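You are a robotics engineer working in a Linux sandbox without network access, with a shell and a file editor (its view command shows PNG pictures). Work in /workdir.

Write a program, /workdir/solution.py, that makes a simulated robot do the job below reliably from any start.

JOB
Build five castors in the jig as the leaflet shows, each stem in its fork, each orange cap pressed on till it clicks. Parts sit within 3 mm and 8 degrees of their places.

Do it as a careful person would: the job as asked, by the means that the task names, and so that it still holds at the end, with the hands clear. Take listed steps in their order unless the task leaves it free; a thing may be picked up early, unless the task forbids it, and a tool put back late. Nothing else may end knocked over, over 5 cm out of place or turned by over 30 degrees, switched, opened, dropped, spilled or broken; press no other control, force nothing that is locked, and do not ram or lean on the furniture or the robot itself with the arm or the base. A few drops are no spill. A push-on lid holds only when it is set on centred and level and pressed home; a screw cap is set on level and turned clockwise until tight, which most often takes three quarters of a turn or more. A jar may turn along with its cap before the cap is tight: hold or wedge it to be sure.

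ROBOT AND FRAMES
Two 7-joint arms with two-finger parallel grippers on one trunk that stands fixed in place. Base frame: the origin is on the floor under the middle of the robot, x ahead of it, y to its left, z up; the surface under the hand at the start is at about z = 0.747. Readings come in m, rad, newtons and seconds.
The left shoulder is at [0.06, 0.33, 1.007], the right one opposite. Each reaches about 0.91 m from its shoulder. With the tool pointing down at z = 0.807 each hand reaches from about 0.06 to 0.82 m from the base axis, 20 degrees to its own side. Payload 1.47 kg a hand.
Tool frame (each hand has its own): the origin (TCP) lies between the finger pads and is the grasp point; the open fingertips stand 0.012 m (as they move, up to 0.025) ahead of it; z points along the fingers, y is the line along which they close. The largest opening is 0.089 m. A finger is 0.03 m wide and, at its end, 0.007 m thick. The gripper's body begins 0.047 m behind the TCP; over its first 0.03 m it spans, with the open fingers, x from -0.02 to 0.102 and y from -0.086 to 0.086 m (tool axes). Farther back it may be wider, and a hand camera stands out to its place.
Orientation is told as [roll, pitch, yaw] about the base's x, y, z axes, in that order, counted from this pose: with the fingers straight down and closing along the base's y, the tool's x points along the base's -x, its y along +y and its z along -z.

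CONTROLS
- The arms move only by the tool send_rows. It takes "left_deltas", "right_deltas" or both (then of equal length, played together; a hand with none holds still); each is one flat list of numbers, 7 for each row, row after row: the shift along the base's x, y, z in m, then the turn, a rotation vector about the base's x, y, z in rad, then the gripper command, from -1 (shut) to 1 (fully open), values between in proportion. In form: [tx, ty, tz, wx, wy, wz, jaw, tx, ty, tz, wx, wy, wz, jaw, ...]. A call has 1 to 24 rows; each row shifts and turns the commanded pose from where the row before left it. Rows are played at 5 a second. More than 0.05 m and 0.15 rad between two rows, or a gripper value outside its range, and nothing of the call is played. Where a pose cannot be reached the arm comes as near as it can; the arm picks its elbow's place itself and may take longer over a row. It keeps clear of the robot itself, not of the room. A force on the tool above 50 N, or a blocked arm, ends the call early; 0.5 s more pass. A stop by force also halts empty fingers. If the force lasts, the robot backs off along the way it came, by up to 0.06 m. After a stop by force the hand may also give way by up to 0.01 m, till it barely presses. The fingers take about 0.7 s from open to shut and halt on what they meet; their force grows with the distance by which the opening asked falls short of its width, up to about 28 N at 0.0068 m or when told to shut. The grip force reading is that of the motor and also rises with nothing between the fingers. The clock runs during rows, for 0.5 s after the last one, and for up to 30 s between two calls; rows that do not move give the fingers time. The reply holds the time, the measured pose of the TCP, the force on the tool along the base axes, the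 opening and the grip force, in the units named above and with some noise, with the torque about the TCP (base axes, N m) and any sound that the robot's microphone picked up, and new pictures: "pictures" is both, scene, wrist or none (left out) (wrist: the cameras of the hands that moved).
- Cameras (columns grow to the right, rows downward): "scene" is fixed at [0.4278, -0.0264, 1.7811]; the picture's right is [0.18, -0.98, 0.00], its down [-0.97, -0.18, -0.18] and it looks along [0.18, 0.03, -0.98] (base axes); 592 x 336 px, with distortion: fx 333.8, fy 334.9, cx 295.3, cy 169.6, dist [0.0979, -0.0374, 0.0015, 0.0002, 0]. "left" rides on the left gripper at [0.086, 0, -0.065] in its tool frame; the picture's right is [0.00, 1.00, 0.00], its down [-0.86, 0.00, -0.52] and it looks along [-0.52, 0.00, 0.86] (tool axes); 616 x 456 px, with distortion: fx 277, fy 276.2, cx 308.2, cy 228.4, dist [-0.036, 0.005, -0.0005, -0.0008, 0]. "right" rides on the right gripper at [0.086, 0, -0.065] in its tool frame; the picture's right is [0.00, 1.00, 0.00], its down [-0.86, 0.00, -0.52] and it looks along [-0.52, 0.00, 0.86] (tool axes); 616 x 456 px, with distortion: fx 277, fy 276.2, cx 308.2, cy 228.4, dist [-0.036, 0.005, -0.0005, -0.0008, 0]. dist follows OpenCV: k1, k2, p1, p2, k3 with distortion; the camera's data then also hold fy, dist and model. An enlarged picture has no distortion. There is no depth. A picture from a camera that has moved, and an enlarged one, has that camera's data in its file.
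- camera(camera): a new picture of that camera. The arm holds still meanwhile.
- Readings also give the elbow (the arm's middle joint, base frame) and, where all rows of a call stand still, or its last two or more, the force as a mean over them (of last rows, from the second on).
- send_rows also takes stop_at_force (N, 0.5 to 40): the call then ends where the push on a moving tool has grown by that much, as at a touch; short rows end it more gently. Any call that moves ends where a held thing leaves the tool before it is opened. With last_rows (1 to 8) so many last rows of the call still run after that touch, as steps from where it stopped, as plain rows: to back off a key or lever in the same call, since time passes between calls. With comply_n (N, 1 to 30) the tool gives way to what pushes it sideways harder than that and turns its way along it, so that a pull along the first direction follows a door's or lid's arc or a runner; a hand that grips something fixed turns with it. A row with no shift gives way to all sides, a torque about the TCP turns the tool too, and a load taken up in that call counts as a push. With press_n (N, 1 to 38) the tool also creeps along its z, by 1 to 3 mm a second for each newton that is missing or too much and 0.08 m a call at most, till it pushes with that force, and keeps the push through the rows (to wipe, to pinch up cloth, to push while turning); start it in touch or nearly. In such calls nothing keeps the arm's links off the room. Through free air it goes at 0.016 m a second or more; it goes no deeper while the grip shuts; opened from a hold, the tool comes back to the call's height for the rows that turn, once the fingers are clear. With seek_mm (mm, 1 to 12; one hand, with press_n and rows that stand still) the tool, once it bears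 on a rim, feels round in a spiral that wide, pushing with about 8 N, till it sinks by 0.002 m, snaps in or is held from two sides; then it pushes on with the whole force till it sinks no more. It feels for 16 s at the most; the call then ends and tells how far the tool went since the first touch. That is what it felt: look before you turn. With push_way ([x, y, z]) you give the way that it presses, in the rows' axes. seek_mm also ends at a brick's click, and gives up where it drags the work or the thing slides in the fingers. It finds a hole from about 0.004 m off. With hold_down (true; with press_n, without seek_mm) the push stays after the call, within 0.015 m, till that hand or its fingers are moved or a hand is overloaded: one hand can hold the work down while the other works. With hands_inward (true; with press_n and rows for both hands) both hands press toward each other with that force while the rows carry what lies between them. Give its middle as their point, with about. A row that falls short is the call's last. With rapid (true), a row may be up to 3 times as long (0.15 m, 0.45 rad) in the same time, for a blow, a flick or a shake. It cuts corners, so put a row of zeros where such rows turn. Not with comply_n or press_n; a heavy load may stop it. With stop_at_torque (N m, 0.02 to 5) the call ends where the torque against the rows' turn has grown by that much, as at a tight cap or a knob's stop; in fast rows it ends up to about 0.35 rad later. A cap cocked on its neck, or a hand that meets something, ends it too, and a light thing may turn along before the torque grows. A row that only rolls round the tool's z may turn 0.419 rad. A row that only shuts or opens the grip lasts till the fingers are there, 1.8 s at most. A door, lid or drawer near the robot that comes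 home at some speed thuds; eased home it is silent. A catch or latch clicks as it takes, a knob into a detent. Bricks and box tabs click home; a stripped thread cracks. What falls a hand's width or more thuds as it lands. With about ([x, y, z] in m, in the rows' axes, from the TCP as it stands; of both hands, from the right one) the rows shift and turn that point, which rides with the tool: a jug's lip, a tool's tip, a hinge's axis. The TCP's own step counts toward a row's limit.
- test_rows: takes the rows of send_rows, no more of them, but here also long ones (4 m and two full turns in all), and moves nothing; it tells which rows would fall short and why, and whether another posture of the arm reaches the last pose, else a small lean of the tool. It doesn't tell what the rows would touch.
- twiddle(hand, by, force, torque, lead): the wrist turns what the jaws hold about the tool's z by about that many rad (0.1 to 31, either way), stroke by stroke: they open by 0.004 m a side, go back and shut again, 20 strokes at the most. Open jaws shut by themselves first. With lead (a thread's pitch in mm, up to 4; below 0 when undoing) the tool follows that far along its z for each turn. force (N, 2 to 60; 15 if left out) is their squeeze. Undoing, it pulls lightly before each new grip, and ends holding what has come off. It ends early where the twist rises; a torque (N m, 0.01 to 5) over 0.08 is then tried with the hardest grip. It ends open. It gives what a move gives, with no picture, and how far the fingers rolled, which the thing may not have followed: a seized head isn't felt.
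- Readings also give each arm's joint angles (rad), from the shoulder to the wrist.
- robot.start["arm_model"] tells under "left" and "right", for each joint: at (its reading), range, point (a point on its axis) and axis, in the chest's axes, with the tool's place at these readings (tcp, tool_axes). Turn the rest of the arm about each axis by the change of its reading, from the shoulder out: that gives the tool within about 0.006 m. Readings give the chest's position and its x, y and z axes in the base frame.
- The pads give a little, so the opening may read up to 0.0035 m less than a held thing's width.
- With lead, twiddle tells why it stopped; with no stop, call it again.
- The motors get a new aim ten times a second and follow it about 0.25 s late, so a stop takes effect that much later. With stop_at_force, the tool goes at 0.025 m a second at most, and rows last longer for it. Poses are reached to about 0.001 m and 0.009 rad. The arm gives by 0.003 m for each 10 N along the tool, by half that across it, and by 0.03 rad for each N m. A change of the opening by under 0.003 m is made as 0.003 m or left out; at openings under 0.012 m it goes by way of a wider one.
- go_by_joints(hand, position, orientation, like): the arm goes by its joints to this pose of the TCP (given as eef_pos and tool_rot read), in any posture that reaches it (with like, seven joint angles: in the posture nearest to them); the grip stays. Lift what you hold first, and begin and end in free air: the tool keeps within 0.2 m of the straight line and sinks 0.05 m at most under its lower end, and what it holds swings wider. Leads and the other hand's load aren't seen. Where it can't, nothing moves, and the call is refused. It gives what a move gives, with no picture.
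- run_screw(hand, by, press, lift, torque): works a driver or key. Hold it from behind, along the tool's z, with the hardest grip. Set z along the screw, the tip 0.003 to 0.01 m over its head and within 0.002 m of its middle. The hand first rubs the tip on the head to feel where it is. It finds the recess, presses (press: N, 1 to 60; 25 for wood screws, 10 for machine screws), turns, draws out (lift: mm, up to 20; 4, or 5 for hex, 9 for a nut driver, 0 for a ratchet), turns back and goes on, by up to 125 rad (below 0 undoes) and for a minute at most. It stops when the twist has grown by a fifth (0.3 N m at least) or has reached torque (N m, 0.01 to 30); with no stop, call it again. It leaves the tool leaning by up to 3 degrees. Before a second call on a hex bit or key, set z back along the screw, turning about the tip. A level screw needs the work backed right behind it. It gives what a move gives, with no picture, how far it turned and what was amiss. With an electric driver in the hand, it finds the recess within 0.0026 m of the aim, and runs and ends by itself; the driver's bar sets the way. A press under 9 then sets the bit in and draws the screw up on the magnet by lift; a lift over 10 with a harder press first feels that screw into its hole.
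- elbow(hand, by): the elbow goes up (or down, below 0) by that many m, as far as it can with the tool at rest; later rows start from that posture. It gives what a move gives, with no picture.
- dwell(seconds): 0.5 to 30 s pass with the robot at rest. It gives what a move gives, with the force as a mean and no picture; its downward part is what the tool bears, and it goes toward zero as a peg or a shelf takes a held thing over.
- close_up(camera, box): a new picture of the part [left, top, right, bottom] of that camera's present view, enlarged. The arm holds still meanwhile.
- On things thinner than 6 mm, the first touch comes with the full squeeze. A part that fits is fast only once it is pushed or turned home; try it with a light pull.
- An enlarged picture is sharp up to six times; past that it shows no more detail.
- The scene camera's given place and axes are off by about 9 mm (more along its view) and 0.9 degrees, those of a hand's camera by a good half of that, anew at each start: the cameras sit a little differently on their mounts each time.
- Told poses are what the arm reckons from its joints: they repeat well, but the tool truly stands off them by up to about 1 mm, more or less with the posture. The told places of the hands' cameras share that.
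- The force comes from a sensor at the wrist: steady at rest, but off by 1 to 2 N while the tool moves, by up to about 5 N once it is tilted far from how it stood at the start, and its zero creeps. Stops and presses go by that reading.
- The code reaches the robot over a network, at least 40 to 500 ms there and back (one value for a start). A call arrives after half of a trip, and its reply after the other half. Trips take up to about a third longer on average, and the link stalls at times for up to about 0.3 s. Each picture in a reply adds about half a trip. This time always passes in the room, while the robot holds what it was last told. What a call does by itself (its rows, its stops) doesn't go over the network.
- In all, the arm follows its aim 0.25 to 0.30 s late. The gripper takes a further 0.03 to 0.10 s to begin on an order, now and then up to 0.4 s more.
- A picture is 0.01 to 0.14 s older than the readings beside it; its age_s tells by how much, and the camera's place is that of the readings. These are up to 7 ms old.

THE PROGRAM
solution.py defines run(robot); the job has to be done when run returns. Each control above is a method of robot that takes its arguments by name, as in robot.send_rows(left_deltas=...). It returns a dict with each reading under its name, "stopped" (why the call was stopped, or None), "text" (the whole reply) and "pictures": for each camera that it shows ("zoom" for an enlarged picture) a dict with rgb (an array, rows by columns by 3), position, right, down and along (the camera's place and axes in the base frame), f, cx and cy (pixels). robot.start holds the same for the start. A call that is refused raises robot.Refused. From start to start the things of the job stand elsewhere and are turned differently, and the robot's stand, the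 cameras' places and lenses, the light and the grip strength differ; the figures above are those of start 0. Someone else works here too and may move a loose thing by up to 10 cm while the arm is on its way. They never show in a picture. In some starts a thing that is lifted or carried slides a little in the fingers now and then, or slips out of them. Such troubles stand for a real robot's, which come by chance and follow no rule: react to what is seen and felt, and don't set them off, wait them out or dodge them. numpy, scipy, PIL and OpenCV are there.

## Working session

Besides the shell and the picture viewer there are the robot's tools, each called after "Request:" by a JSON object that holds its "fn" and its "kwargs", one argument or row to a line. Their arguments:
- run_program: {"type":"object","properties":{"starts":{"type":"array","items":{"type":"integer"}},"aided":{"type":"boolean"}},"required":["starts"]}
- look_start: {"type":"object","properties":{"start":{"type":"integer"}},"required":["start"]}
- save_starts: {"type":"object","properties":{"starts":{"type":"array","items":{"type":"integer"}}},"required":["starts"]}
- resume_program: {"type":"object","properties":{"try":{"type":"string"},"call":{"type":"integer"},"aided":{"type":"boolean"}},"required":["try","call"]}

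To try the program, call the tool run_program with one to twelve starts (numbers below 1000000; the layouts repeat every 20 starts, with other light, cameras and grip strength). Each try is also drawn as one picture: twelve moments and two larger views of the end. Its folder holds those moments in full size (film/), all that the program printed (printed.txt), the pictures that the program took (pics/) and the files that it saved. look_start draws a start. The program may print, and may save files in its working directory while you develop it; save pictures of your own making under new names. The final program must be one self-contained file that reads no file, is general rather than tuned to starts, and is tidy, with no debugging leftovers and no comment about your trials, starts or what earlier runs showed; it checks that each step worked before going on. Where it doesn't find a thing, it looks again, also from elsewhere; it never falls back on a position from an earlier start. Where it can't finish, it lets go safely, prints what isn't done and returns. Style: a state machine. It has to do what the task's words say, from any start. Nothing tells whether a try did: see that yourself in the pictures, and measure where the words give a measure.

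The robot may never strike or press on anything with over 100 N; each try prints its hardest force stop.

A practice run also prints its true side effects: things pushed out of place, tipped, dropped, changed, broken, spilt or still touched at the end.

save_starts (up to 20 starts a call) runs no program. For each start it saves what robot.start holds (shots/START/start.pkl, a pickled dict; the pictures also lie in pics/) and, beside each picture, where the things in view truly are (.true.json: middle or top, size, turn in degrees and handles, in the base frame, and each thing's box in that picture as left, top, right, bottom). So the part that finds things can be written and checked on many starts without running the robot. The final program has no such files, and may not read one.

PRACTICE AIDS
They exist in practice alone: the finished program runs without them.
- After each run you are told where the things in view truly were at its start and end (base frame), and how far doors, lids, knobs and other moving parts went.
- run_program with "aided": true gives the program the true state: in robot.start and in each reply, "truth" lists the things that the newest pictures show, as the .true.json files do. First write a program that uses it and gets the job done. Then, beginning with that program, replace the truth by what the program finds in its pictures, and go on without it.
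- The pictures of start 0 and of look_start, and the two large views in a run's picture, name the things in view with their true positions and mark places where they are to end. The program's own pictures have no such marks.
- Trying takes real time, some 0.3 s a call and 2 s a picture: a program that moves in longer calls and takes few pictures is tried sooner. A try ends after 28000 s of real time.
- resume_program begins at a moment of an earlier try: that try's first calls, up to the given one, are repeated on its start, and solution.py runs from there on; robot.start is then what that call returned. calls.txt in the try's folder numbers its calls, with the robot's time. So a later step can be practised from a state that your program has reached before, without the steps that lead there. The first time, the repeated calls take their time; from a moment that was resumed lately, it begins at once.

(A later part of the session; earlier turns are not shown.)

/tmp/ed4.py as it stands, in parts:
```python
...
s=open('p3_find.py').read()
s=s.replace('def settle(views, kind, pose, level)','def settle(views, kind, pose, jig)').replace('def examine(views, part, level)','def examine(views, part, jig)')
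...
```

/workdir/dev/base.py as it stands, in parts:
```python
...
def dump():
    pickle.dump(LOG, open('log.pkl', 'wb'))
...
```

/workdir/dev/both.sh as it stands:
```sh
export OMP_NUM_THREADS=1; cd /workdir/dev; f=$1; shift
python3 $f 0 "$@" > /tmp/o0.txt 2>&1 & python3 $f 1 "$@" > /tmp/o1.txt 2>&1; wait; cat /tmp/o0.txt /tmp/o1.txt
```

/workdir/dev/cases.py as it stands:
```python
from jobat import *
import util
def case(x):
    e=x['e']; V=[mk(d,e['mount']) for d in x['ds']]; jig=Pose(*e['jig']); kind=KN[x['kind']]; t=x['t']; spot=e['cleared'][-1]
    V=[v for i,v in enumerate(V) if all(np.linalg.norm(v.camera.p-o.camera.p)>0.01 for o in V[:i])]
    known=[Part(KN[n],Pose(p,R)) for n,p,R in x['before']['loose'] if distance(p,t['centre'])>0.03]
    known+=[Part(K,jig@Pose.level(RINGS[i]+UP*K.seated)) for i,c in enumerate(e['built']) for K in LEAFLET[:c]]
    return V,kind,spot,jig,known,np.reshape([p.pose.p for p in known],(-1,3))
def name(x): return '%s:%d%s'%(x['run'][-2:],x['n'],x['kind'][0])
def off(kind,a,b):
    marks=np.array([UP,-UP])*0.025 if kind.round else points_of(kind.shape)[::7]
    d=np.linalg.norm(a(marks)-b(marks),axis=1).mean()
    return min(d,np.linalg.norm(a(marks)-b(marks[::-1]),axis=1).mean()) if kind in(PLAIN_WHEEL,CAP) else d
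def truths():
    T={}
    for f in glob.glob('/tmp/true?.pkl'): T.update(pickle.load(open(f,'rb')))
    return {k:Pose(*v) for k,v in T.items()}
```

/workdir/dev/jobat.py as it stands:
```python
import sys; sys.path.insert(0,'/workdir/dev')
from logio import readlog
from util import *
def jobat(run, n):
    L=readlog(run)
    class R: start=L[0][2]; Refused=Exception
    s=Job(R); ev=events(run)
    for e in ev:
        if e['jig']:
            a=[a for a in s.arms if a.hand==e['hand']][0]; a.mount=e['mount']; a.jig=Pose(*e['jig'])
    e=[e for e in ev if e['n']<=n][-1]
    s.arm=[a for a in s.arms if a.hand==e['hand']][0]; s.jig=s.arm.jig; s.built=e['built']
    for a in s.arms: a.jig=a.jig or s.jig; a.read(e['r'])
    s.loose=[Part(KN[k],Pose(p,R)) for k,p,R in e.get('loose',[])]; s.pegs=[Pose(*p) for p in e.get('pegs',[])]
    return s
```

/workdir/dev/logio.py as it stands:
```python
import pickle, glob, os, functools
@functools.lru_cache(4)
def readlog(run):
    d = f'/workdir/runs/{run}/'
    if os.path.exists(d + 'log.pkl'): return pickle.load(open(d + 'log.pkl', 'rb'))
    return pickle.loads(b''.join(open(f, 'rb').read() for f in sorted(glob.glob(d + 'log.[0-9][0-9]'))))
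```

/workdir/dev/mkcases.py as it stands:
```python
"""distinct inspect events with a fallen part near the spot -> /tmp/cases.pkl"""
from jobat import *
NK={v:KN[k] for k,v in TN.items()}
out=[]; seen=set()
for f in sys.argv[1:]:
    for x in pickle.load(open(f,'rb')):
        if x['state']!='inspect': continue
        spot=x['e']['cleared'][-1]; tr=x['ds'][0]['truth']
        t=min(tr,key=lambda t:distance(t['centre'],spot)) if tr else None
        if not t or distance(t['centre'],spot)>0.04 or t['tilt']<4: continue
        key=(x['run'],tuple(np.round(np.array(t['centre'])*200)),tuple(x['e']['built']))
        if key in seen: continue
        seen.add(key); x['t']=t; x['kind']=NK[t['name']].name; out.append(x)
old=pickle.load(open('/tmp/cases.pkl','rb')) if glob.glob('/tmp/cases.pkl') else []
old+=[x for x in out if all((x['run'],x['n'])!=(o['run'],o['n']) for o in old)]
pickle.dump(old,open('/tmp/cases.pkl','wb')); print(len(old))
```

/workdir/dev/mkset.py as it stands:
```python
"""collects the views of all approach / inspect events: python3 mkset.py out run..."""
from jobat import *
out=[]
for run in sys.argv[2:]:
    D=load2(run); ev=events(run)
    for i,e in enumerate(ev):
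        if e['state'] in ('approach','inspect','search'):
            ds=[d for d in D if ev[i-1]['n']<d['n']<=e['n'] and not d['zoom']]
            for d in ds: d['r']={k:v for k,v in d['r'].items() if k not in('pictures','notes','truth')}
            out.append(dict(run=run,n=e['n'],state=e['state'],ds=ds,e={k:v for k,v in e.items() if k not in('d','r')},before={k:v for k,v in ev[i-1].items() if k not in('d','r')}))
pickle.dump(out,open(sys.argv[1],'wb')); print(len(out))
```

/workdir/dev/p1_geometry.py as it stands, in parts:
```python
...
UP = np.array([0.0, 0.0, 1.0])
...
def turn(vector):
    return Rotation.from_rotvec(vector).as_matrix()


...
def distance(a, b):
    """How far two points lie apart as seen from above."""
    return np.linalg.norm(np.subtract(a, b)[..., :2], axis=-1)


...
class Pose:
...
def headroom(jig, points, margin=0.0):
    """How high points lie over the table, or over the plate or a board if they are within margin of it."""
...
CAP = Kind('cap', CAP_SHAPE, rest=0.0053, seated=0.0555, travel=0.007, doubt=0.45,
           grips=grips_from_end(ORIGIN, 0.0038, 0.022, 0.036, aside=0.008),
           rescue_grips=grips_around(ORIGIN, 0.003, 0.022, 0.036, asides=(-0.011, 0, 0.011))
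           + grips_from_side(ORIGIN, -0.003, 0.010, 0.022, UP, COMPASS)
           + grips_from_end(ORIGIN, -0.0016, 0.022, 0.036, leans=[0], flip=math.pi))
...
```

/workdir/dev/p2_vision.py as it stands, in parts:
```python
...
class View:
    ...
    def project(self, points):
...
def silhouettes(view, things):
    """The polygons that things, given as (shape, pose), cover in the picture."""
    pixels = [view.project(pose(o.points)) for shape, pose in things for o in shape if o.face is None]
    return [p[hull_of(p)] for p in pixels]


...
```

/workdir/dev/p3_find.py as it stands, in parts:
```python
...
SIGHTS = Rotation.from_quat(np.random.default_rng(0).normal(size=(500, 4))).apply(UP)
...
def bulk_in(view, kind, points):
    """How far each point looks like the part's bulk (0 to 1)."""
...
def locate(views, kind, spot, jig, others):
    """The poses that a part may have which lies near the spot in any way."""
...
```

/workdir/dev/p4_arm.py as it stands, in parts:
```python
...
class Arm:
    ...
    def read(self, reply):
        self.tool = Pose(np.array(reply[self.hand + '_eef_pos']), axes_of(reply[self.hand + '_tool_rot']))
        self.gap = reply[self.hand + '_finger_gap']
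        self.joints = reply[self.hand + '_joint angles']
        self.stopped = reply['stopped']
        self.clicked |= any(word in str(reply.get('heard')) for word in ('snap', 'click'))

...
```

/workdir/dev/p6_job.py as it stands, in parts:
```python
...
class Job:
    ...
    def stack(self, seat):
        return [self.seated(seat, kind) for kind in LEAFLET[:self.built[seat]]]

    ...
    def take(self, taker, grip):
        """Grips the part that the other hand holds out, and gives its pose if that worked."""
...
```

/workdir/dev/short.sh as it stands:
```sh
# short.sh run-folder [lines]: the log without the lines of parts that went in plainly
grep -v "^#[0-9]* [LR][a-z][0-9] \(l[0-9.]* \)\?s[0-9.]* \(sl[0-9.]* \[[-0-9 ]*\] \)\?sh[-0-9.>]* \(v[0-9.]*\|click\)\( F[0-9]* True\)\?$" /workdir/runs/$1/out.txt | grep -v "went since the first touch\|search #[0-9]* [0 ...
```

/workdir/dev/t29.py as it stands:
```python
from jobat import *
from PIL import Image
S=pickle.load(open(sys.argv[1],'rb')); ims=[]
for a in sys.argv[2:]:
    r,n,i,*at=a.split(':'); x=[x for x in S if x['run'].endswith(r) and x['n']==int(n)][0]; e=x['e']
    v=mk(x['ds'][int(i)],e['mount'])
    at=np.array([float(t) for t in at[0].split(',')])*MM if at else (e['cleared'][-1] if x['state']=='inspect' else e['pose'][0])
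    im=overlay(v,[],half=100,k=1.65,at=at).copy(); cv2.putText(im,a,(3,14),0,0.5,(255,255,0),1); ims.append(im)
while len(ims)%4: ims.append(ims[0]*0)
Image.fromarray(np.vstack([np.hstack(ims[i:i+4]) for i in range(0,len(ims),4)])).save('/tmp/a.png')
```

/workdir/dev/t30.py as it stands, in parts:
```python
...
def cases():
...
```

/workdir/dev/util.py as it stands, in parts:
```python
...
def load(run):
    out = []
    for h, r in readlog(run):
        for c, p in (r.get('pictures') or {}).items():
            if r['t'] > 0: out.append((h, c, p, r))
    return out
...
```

```bash
cd /workdir/dev; export OMP_NUM_THREADS=1; cat calls.py; python3 calls.py 020_start46 left 276 320 j | cut -c1-200; python3 - <<'EOF'
from logio import readlog
L=readlog('020_start46'); 
print([ (j['range']) for j in [dict(range=r) for r in L[0][2]['arm_model']['left']['range']]])
for n in range(278,316):
    if L[n][0]=='go_by_joints': print(n,{k:(v if isinstance(v,str) else [round(x,2) for x in v]) for k,v in L[n][1].items()}, L[n][2].get('refused',''))
EOF
```

```text
from util import *
run,h,a,b=sys.argv[1],sys.argv[2],int(sys.argv[3]),int(sys.argv[4])
L=readlog(run)
for n in range(a,min(b+1,len(L))):
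    name,kw,r=L[n]
    if 'refused' in r: print(n,name,kw.get('hand'),'REFUSED'); continue
    if name in('camera','close_up'): continue
    t=Pose(np.array(r[h+'_eef_pos']),axes_of(r[h+'_tool_rot'])); g=r[h+'_finger_gap']
    who=kw.get('hand') or [k[:-7] for k in kw if 'deltas' in k][0]
    print(n,name[:4],who[0],np.round(t.p*1e3,1),'z',t.R[:,2].round(2),'gap%.1f'%(g*1e3),'low%.1f'%(t(gripper_points(g))[:,2].min()*1e3),'F',r[h+'_force'],np.round(r[h+'_joint angles'],1) if len(sys.argv)>5 else '',(r['stopped'] or '')[14:60],*[s+'>'+x for s,x,_ in r.get('notes',[])])
276 send r [510.3 495.1 976.8] z [ 0. -0. -1.] gap33.6 low952.2 F [0.0, -0.7, 0.7] [-0.4  0.   0.   2.   0.   1.1 -2.6]  grip>HAND_OVER
277 send r [510.2 495.2 976.8] z [ 0. -0. -1.] gap33.6 low952.2 F [0.0, -0.5, 0.7] [-0.4  0.   0.   2.   0.   1.1 -2.6] 
278 send l [510.2 495.1 976.8] z [ 0. -0. -1.] gap66.3 low957.2 F [-0.1, -0.6, 0.5] [-0.4  0.   0.   2.   0.   1.1 -2.6] 
279 go_b r [510.2 495.1 976.8] z [ 0. -0. -1.] gap66.3 low957.2 F [-0.1, -0.6, 0.8] [-0.4  0.   0.   2.   0.   1.1 -2.6] 
280 go_b l [460.1  78.7 910.6] z [ 0.   -0.99 -0.14] gap66.3 low825.3 F [-3.0, -2.2, 0.6] [-1.   1.9  1.7  1.9  2.5 -0.7  1. ] 
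282 send l [417.7  54.7 934.7] z [-0.   -0.99 -0.14] gap66.3 low849.6 F [-2.8, -2.1, 0.9] [-1.   1.8  1.7  2.1  2.5 -0.6  1.1] 
284 send l [418.   44.  930.9] z [-0.   -0.99 -0.13] gap66.3 low844.9 F [-3.1, -2.2, 0.5] [-1.   1.8  1.7  2.1  2.5 -0.6  1.1] 
285 send l [418.6  13.8 928.1] z [ 0.01 -0.99 -0.13] gap66.3 low842.2 F [-3.2, -2.2, 0.5] [-0.9  1.7  1.6  2.1  2.5 -0.5  1.1] 
286 send l [418.6  13.7 928.1] z [ 0.01 -0.99 -0.13] gap62.4 low842.2 F [-3.2, -1.9, 0.5] [-0.9  1.7  1.6  2.1  2.5 -0.5  1.1] 
287 send l [418.6  13.7 928.1] z [ 0.01 -0.99 -0.13] gap58.5 low842.2 F [-3.1, -1.9, 0.4] [-0.9  1.7  1.6  2.1  2.5 -0.5  1.1] 
288 send l [418.6  13.7 928.1] z [ 0.01 -0.99 -0.13] gap54.3 low842.2 F [-3.2, -2.0, 0.5] [-0.9  1.7  1.6  2.1  2.5 -0.5  1.1] 
289 send l [418.6  13.7 928.1] z [ 0.01 -0.99 -0.13] gap51.6 low842.2 F [-3.2, -1.8, 0.5] [-0.9  1.7  1.6  2.1  2.5 -0.5  1.1] 
290 send l [418.6  13.8 928.1] z [ 0.01 -0.99 -0.13] gap51.6 low842.2 F [-3.2, -1.9, 0.4] [-0.9  1.7  1.6  2.1  2.5 -0.5  1.1] 
291 send r [418.6  13.7 928. ] z [ 0.01 -0.99 -0.13] gap51.6 low842.1 F [-3.3, -1.9, 0.5] [-0.9  1.7  1.6  2.1  2.5 -0.5  1.1] 
292 send r [418.6  13.7 928. ] z [ 0.01 -0.99 -0.13] gap51.6 low842.1 F [-3.2, -1.9, 0.5] [-0.9  1.7  1.6  2.1  2.5 -0.5  1.1] 
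293 go_b r [418.6  13.7 928. ] z [ 0.01 -0.99 -0.13] gap51.6 low842.1 F [-2.9, -2.2, 0.5] [-0.9  1.7  1.6  2.1  2.5 -0.5  1.1] 
295 go_by_joints left REFUSED
296 send l [431.   81.  935.6] z [-0.73 -0.67 -0.15] gap51.6 low857.1 F [-1.5, -3.9, 0.6] [-0.3  1.6  1.4  1.   3.1 -1.7  0.6] 
297 send l [430.7  80.9 935.4] z [-0.73 -0.67 -0.15] gap51.6 low856.8 F [-1.3, -4.1, 0.7] [-0.3  1.6  1.4  1.   3.1 -1.7  0.6] 
298 send l [430.8  80.9 935.4] z [-0.73 -0.67 -0.15] gap51.6 low856.8 F [-1.2, -3.9, 0.7] [-0.3  1.6  1.4  1.   3.1 -1.7  0.6]  hand_over>CARRY
299 send l [429.8  81.8 970.2] z [-0.73 -0.67 -0.15] gap51.6 low891.7 F [-2.1, -4.7, 0.6] [-0.3  1.5  1.5  1.   3.1 -1.6  0.7] 
300 go_by_joints left REFUSED
301 send l [430.3  82.1 970.3] z [-0.72 -0.67 -0.15] gap51.6 low891.8 F [-1.3, -4.1, 0.8] [-0.3  1.5  1.5  1.   3.1 -1.6  0.7] 
302 send l [430.3  82.1 970.3] z [-0.72 -0.67 -0.15] gap51.6 low891.8 F [-1.3, -4.1, 0.8] [-0.3  1.5  1.5  1.   3.1 -1.6  0.7] 
303 send l [430.3  82.1 970.3] z [-0.72 -0.67 -0.15] gap51.6 low891.8 F [-1.3, -4.1, 0.7] [-0.3  1.5  1.5  1.   3.1 -1.6  0.7] 
304 send l [430.3  82.  970.3] z [-0.72 -0.67 -0.15] gap51.6 low891.8 F [-1.2, -4.1, 0.9] [-0.3  1.5  1.5  1.   3.1 -1.6  0.7] 
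305 send l [430.3  82.1 970.3] z [-0.72 -0.67 -0.15] gap51.6 low891.8 F [-1.3, -4.2, 0.9] [-0.3  1.5  1.5  1.   3.1 -1.6  0.7]  carry>PUT_DOWN
306 send l [430.3  81.9 983.4] z [-0.72 -0.67 -0.15] gap51.6 low905.0 F [-1.4, -4.2, 0.6] [-0.3  1.5  1.5  1.   3.1 -1.7  0.7] 
307 go_by_joints left REFUSED
308 send l [430.4  81.9 983.4] z [-0.72 -0.67 -0.15] gap51.6 low904.9 F [-1.4, -4.2, 0.6] [-0.3  1.5  1.5  1.   3.1 -1.7  0.7] 
309 send l [430.4  81.9 983.4] z [-0.72 -0.67 -0.15] gap51.6 low904.9 F [-1.4, -4.3, 0.8] [-0.3  1.5  1.5  1.   3.1 -1.7  0.7] 
310 send l [430.4  81.9 983.4] z [-0.72 -0.67 -0.15] gap51.6 low904.9 F [-1.4, -4.3, 0.6] [-0.3  1.5  1.5  1.   3.1 -1.7  0.7] 
311 send l [430.4  81.9 983.4] z [-0.72 -0.67 -0.15] gap51.6 low905.0 F [-1.4, -4.3, 0.6] [-0.3  1.5  1.5  1.   3.1 -1.7  0.7] 
312 send l [430.4  81.9 983.4] z [-0.72 -0.67 -0.15] gap51.6 low905.0 F [-1.4, -4.4, 0.7] [-0.3  1.5  1.5  1.   3.1 -1.7  0.7] 
313 send l [429.8  82.7 983.4] z [-0.72 -0.67 -0.15] gap51.6 low904.9 F [-1.3, -4.1, 0.7] [-0.3  1.5  1.5  1.   3.1 -1.6  0.7] 
314 send l [429.1  82.9 866.4] z [-0.72 -0.67 -0.15] gap51.6 low787.9 F [-1.3, -4.4, 0.6] [-0.2  1.7  1.3  0.9  3.  -1.7  0.5] 
315 send l [427.8  82.7 851.4] z [-0.72 -0.68 -0.16] gap51.6 low773.5 F [-1.5, -4.3, 0.6] [-0.2  1.7  1.3  0.9  3.  -1.6  0.5] 
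316 send l [428.   82.9 853.7] z [-0.72 -0.68 -0.16] gap51.6 low775.7 F [-1.6, -4.3, 0.7] [-0.2  1.7  1.3  0.9  3.  -1.6  0.5] 
317 send l [428.   82.9 853.8] z [-0.72 -0.68 -0.16] gap76.5 low775.8 F [-1.5, -4.2, 1.2] [-0.2  1.7  1.3  0.9  3.  -1.6  0.5] 
318 send l [429.8  86.1 855. ] z [-0.72 -0.68 -0.16] gap76.5 low777.0 F [-1.3, -4.2, 0.9] [-0.2  1.7  1.3  0.9  3.  -1.7  0.5]  put_down>CHOOSE choose>INSPECT
319 send l [429.5  86.1 974. ] z [-0.72 -0.68 -0.16] gap88.5 low896.2 F [-1.8, -4.5, 1.3] [-0.3  1.6  1.7  1.1  2.9 -1.6  0.8] 
320 go_b l [510.5 494.9 977. ] z [ 0.  0. -1.] gap88.5 low964.8 F [0.0, -0.5, 0.7] [-0.3  0.  -0.   2.   0.   1.1 -2.5] 
[[-3.05433, 3.05433], [-2.02458, 2.05949], [-3.05433, 3.05433], [-0.05236, 3.15905], [-3.05433, 3.05433], [-1.65806, 3.10669], [-3.05433, 3.05433]]
279 {'hand': 'right', 'position': [0.38, -0.03, 0.98], 'orientation': [-1.24, -1.14, 2.84], 'like': [0.2, 0.1, 0, 2.3, 1.5, 1.4, 0]} 
280 {'hand': 'left', 'position': [0.46, 0.08, 0.91], 'orientation': [-1.41, 0.55, 0.08], 'like': [0.2, 0.1, 0, 2.3, 1.5, 1.4, 0]} 
293 {'hand': 'right', 'position': [0.51, -0.49, 0.98], 'orientation': [0.0, 0.0, 0.25], 'like': [-0.35, 0.2, 0, 1.9, 0, 1.2, np.float64(2.54)]} 
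295 {'hand': 'left', 'position': [0.51, 0.49, 0.98], 'orientation': [0.0, 0.0, 0.95], 'like': [-0.35, 0.2, 0, 1.9, 0, 1.2, np.float64(-2.54)]} it found no way there; nothing moved
300 {'hand': 'left', 'position': [0.51, 0.49, 0.98], 'orientation': [0.0, 0.0, 0.95], 'like': [-0.35, 0.2, 0, 1.9, 0, 1.2, np.float64(-2.54)]} it found no way there; nothing moved
307 {'hand': 'left', 'position': [0.51, 0.49, 0.98], 'orientation': [0.0, 0.0, 0.95], 'like': [-0.35, 0.2, 0, 1.9, 0, 1.2, np.float64(-2.54)]} it found no way there; nothing moved
```

```bash
cd /workdir/dev; export OMP_NUM_THREADS=1; for k in 47 48 50 51; do echo == $k; sh short.sh 020_start$k 30; done; python3 mkset.py /tmp/set20.pkl 020_start45 020_start46 020_start47 020_start48 020_start50 020_start51; rm /tmp/set18.pkl; python3 mkcases.py /tmp/set20.pkl;  python3 t29.py /tmp/set20.pkl 45:440:0:547,7,777 45:440:1:547,7,777 45:440:2:547,7,777 45:440:3:547,7,777
```

```text
== 47
drops at {19, 14}
jig ('r', [547.1, -20.0, 752.7]) ('l', [547.4, -19.6, 752.4]) 5555
   #73 t154.6 stopped in row 6 (left hand): the held thing left the tool
axle wheel: it slipped out of the fingers
  search #76 4555 [593 117] [610  23]
DROP plain wheel #358 [653 151 854]
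plain wheel: it slipped out of the fingers
  search #361 0005 [537  57] [645 135] [643  23]
  inspect #370 [537  57] p[521  50 783] t81 s0.32 |  
  inspect #380 [645 135] p[643 137 756] t0 s0.88 |  
   #513 t1134.7 stopped in row 5 (right hand): the held thing left the tool
DROP cap #515 [ 681 -224  852]
cap: it slipped out of the fingers
END t1203 [4, 4, 4, 4, 4] 3
== 48
drops at {4, 15}
jig ('r', [546.6, -19.6, 752.5]) ('l', [546.2, -19.9, 752.5]) 5455
DROP axle wheel #142 [605  95 880]
axle wheel: it slipped out of the fingers
  search #145 0455 [637 101]
  inspect #154 [637 101] a[638  99 761] t0 s0.88 |  
#159 La2 s0.88 t0 z4.0 sh-0.2 v0.85
  search #180 0555 [ 569 -232] [ 491 -232] [ 649 -230] [487 -44]
plain wheel: it is not between the fingers
   #288 Lp0 s0.93 grip failed #294
  inspect #303 [497 247] p[574 243 757] t0 s0.88 |  
DROP cap #425 [506  31 852]
cap: it slipped out of the fingers
  search #428 0004 [506  -5] [504  65]
  inspect #437 [506  -5] c[510  -2 808] t0 s0.83 |  
#442 Rc2 s0.97 t0 z54.3 sh6.5>5.9>5.7>1.5 v1.00 F30 True
END t1345 [4, 4, 4, 4, 4] 3
== 50
drops at {12, 15}
jig ('r', [547.0, -20.0, 752.7]) ('l', [547.3, -20.2, 752.2]) 4555
  search #38 4555 [505 -20]
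  inspect #47 [505 -20] a[547 -34 774] t102 s0.33 |  
  search #50 4555 [499 138]
  inspect #59 [499 138] a[494 167 756] t0 s0.85 |  
axle wheel: it is not where it was
   #109 La1 s0.47 CHOOSE
  inspect #118 [658 170] a[632 187 756] t0 s0.81 |  
   #199 t456.0 stopped in row 1 (right hand): the held thing left the tool
body: it slipped out of the fingers
  search #202 0455 [ 489 -231]
  inspect #211 [ 489 -231] b[ 494 -199  768] t0 s0.77 |  
DROP plain wheel #367 [545  53 851]
plain wheel: it slipped out of the fingers
  search #370 0035 [537 -25] [505  65]
DROP cap #452 [ 499 -193  852]
cap: it slipped out of the fingers
  search #455 0004 [ 501 -219]
  inspect #464 [ 501 -219] c[ 500 -220  759] t88 s0.97 | plain w[505 -20 794] t180 axle ca[ 501 -220  759] t90 
   #469 Rc2 l1.57 w22 s0.95 t92 z4.7 hand over #478 PUT_DOWN
cap: laid down, to be taken anew
  inspect #492 [377  19] c[383  28 746] t0 s0.71 | plain w[505 -20 794] t180 
#498 Lc0 s0.63 t0 z-8.0 sh5.0>5.1>5.1>1.1 v1.00 F30 True
END t1637 [4, 4, 4, 4, 4] 6
== 51
drops at {0, 3}
jig ('r', [546.8, -20.5, 751.6]) ('l', [546.9, -19.5, 752.2]) 5555
DROP axle wheel #53 [506  19 880]
axle wheel: it slipped out of the fingers
  search #56 4555 [526  17] [505 -20] [504  65]
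  inspect #65 [526  17] a[520   9 778] t117 s0.85 | axle wh[504  -1 768] t118 
   #70 La0 l2.07 w50 s0.85 t116 z21.6 hand over #98 CARRY
#70 La0 l2.07 w50 s0.85 t116 z21.6 sh-0.9 v0.90
DROP axle wheel #169 [676  95 880]
axle wheel: it slipped out of the fingers
  search #172 1555 [740 113]
  inspect #181 [740 113] a[745 117 753] t14 s0.90 | axle wh[745 111 773] t14 
#186 La4 l0.16 s0.88 t13 z-3.8 sh1.1 v0.93
END t1107 [4, 4, 4, 4, 4] 2
276
48
```

View /tmp/a.png

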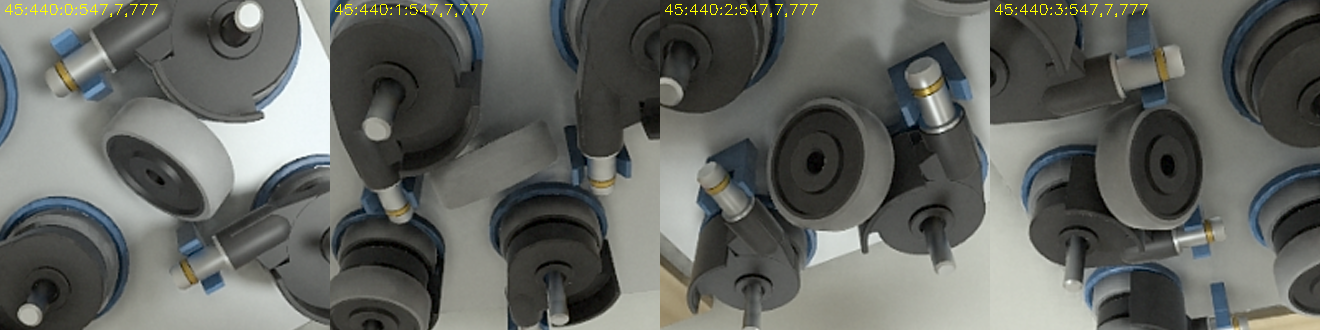

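```bash
cd /workdir/dev; export OMP_NUM_THREADS=1; cat > x2.py <<'EOF'
RIMW, CLIP, BLOCK = 0.7, 0.6, 2.0
@lru_cache
def bulk_and_rim(kind):
    """For each line of sight, points at which a part shows dark or orange, and points just beside those."""
    random = np.random.default_rng(0)
    shares = random.random((600, 1))
    filled = {o: shares * random.choice(o.points, 600) + (1 - shares) * random.choice(o.points, 600)
              for o in kind.shape if o.sign}
    bulks, rims = [], []
    for sight in SIGHTS:
        bulk = np.vstack([points for o, points in filled.items() if o.face is None or o.face @ sight > 0])
        ways = np.cross(random.normal(size=(3000, 3)), sight)
        near = random.choice(bulk, 3000) + 0.006 * ways / np.linalg.norm(ways, axis=1, keepdims=True)
        gaps = KDTree(np.cross(bulk, sight)).query(np.cross(near, sight))[0]
        bulks.append(random.choice(bulk, 40))
        rims.append(np.resize(near[gaps > 0.003], (32, 3)))
    return np.array(bulks), np.array(rims)

def guesses(views, kind, spot, jig, others, count=50):
    step, random = 0.002, np.random.default_rng(0)
    low = np.r_[spot[:2] - 0.09, jig.p[2] - 0.02]
    grid = low + step * np.stack(np.meshgrid(*map(np.arange, (90, 90, 58)), indexing='ij'), -1)

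    def cells(points):
        return np.ravel_multi_index(np.moveaxis(((points - low) / step + 0.5).astype(int), -1, 0), grid.shape[:3], 'clip')

    others = [other for other in others if distance(other.pose.p, spot) < 0.14]
    looks = []
    for view in views:
        look = bulk_in(view, kind, grid)
        if CLIP < 1:
            mask = np.zeros(view.channels.shape[1:], np.uint8)
            for polygon in silhouettes(view, [other.figure for other in others if (other.kind is CAP) == (kind is CAP)]):
                cv2.fillConvexPoly(mask, polygon.astype(np.int32), 1)
            px = view.project(grid)
            look = np.where(ndimage.map_coordinates(mask, [px[..., 1], px[..., 0]], order=0), np.minimum(look, CLIP), look)
        looks.append(look)
    taken = headroom(jig, grid) < -0.002
    for other in others:
        taken.put(cells(other.pose(other.kind.surface)), True)
    bulks, rims = bulk_and_rim(kind)
    middle = bulks.mean((0, 1))
    core = 0.9 * (random.choice(kind.surface, 60) - middle) + middle

    def score(places, axes):
        def mean(volume, points):
            return volume.take(cells((points - middle) @ axes.transpose(0, 2, 1) + places[:, None])).mean(1)
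        sights = [((view.camera.p - spot) @ axes @ SIGHTS.T).argmax(1) for view in views]
        agreement = [mean(look, bulks[sight]) - RIMW * mean(look, rims[sight]) for look, sight in zip(looks, sights)]
        return np.mean(agreement, 0) - BLOCK * mean(taken, core)

    odds = ((np.mean(looks, 0) + 0.01) ** 4 * ~taken * np.exp(-0.5 * (distance(grid, spot) / 0.016) ** 2)).ravel()
    places = random.choice(grid.reshape(-1, 3), 20000, p=odds / odds.sum())
    axes = Rotation.from_quat(random.normal(size=(len(places), 4))).as_matrix()
    scores = score(places, axes)
    for keep, spread in ((3000, 1), (2000, 1), (1000, 0.8), (1000, 0.6), (600, 0.4), (600, 0.3)):
        best = np.argsort(-scores)[:keep]
        places, axes, scores = places[best], axes[best], scores[best]
        for _ in range(8):
            twists = random.normal(0, spread, (2, keep, 3))
            trial = places + 0.004 * twists[0], turn(0.25 * twists[1]) @ axes
            new = score(*trial)
            better = new > scores
            places[better], axes[better], scores[better] = trial[0][better], trial[1][better], new[better]
    marks = np.array([UP, -UP]) * 0.025 if kind.round else core
    poses = []
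    for k in np.argsort(-scores):
        pose = Pose(places[k] - axes[k] @ middle, axes[k])
        if len(poses) < count and all(np.abs(pose(marks) - other(marks)).max() > 0.01 for other in poses):
            poses.append(pose)
    return poses
EOF
cat > t41.py <<'EOF'
from cases import *
if len(sys.argv)>2: exec(open(sys.argv[2]).read(),util.__dict__)
f='/tmp/true%s.pkl'%sys.argv[1]; T=pickle.load(open(f,'rb')) if glob.glob(f) else {}
for k,x in enumerate(pickle.load(open('/tmp/cases.pkl','rb'))):
    if k%2!=int(sys.argv[1]) or name(x) in T: continue
    V,kind,spot,jig,known,taken=case(x)
    b=max(util.locate(V,kind,spot,jig,known),key=lambda p:p.support,default=None)
    if b: print(name(x),'t%d>%d s%.2f'%(x['t']['tilt'],np.degrees(b.pose.tilt),b.support),(b.pose.p*1e3).round(),(np.array(x['t']['centre'])*1e3).round(),(spot*1e3).round())
    if b and b.likely: T[name(x)]=(b.pose.p,b.pose.R)
pickle.dump(T,open(f,'wb')); print(len(T))
EOF
sh both.sh t41.py x2.py
```

```text
45:418p t60>59 s0.93 [546.   7. 777.] [547.   7. 777.] [545.  40. 766.]
46:154a t10>10 s0.88 [639. 109. 760.] [639. 112. 780.] [638. 110. 767.]
46:329b t15>14 s0.80 [406.  69. 751.] [386.  67. 756.] [417.  74. 847.]
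51:65a t118>117 s0.85 [520.   9. 778.] [504.  -1. 768.] [526.  17. 766.]
24
45:137a t118>117 s0.87 [735.  59. 765.] [751.  49. 756.] [730.  62. 766.]
45:825p t60>60 s0.91 [547.   6. 778.] [547.   7. 777.] [547.  34. 767.]
46:265b t166>166 s0.74 [ 622. -180.  758.] [ 604. -172.  763.] [ 616. -172.  766.]
50:464c t90>88 s0.97 [ 500. -220.  759.] [ 501. -220.  759.] [ 501. -219.  757.]
51:181a t14>14 s0.90 [745. 117. 753.] [745. 111. 773.] [740. 113. 766.]
23
```

```bash
cd /workdir && ls dev && wc -l dev/p?_*.py && cat dev/x2.py
```

```text
base.py
both.sh
build.sh
cal006.pkl
calls.py
cam.py
cases.py
e1.py
e10.py
e2.py
e3.py
e4.py
e5.py
e6.py
e7.py
e8.py
e9.py
harness.py
jobat.py
kin.py
logio.py
m1.py
m2.py
m3.py
m4.py
m5.py
m6.py
m7.py
mkcases.py
mkset.py
mont.py
old1
old2
old3
old4
p1_geometry.py
p2_vision.py
p3_find.py
p4_arm.py
p5_plan.py
p6_job.py
rb2.py
rbuild.py
short.sh
show.py
sub.py
t1.py
t10.py
t11.py
t12.py
t13.py
t14.py
t15.py
t16.py
t17.py
t18.py
t19.py
t2.py
t20.py
t21.py
t22.py
t23.py
t24.py
t25.py
t26.py
t27.py
t28.py
t29.py
t3.py
t30.py
t31.py
t32.py
t33.py
t34.py
t35.py
t36.py
t37.py
t38.py
t39.py
t4.py
t40.py
t41.py
t42.py
t43.py
t44.py
t45.py
t46.py
t47.py
t5.py
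t6.py
t7.py
t8.py
t9.py
trace.py
util.py
x1.py
x2.py
xb.sh
xbuild.sh
xl.npy
xr.npy
  332 dev/p1_geometry.py
  220 dev/p2_vision.py
  272 dev/p3_find.py
  159 dev/p4_arm.py
  101 dev/p5_plan.py
  524 dev/p6_job.py
 1608 total
RIMW, CLIP, BLOCK = 0.7, 0.6, 2.0
@lru_cache
def bulk_and_rim(kind):
    """For each line of sight, points at which a part shows dark or orange, and points just beside those."""
    random = np.random.default_rng(0)
    shares = random.random((600, 1))
    filled = {o: shares * random.choice(o.points, 600) + (1 - shares) * random.choice(o.points, 600)
              for o in kind.shape if o.sign}
    bulks, rims = [], []
    for sight in SIGHTS:
        bulk = np.vstack([points for o, points in filled.items() if o.face is None or o.face @ sight > 0])
        ways = np.cross(random.normal(size=(3000, 3)), sight)
        near = random.choice(bulk, 3000) + 0.006 * ways / np.linalg.norm(ways, axis=1, keepdims=True)
        gaps = KDTree(np.cross(bulk, sight)).query(np.cross(near, sight))[0]
        bulks.append(random.choice(bulk, 40))
        rims.append(np.resize(near[gaps > 0.003], (32, 3)))
    return np.array(bulks), np.array(rims)

def guesses(views, kind, spot, jig, others, count=50):
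    step, random = 0.002, np.random.default_rng(0)
    low = np.r_[spot[:2] - 0.09, jig.p[2] - 0.02]
    grid = low + step * np.stack(np.meshgrid(*map(np.arange, (90, 90, 58)), indexing='ij'), -1)

    def cells(points):
        return np.ravel_multi_index(np.moveaxis(((points - low) / step + 0.5).astype(int), -1, 0), grid.shape[:3], 'clip')

    others = [other for other in others if distance(other.pose.p, spot) < 0.14]
    looks = []
    for view in views:
        look = bulk_in(view, kind, grid)
        if CLIP < 1:
            mask = np.zeros(view.channels.shape[1:], np.uint8)
            for polygon in silhouettes(view, [other.figure for other in others if (other.kind is CAP) == (kind is CAP)]):
                cv2.fillConvexPoly(mask, polygon.astype(np.int32), 1)
            px = view.project(grid)
            look = np.where(ndimage.map_coordinates(mask, [px[..., 1], px[..., 0]], order=0), np.minimum(look, CLIP), look)
        looks.append(look)
    taken = headroom(jig, grid) < -0.002
    for other in others:
        taken.put(cells(other.pose(other.kind.surface)), True)
    bulks, rims = bulk_and_rim(kind)
    middle = bulks.mean((0, 1))
    core = 0.9 * (random.choice(kind.surface, 60) - middle) + middle

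    def score(places, axes):
        def mean(volume, points):
            return volume.take(cells((points - middle) @ axes.transpose(0, 2, 1) + places[:, None])).mean(1)
        sights = [((view.camera.p - spot) @ axes @ SIGHTS.T).argmax(1) for view in views]
        agreement = [mean(look, bulks[sight]) - RIMW * mean(look, rims[sight]) for look, sight in zip(looks, sights)]
        return np.mean(agreement, 0) - BLOCK * mean(taken, core)

    odds = ((np.mean(looks, 0) + 0.01) ** 4 * ~taken * np.exp(-0.5 * (distance(grid, spot) / 0.016) ** 2)).ravel()
    places = random.choice(grid.reshape(-1, 3), 20000, p=odds / odds.sum())
    axes = Rotation.from_quat(random.normal(size=(len(places), 4))).as_matrix()
    scores = score(places, axes)
    for keep, spread in ((3000, 1), (2000, 1), (1000, 0.8), (1000, 0.6), (600, 0.4), (600, 0.3)):
        best = np.argsort(-scores)[:keep]
        places, axes, scores = places[best], axes[best], scores[best]
        for _ in range(8):
            twists = random.normal(0, spread, (2, keep, 3))
            trial = places + 0.004 * twists[0], turn(0.25 * twists[1]) @ axes
            new = score(*trial)
            better = new > scores
            places[better], axes[better], scores[better] = trial[0][better], trial[1][better], new[better]
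    marks = np.array([UP, -UP]) * 0.025 if kind.round else core
    poses = []
    for k in np.argsort(-scores):
        pose = Pose(places[k] - axes[k] @ middle, axes[k])
        if len(poses) < count and all(np.abs(pose(marks) - other(marks)).max() > 0.01 for other in poses):
            poses.append(pose)
    return poses
```

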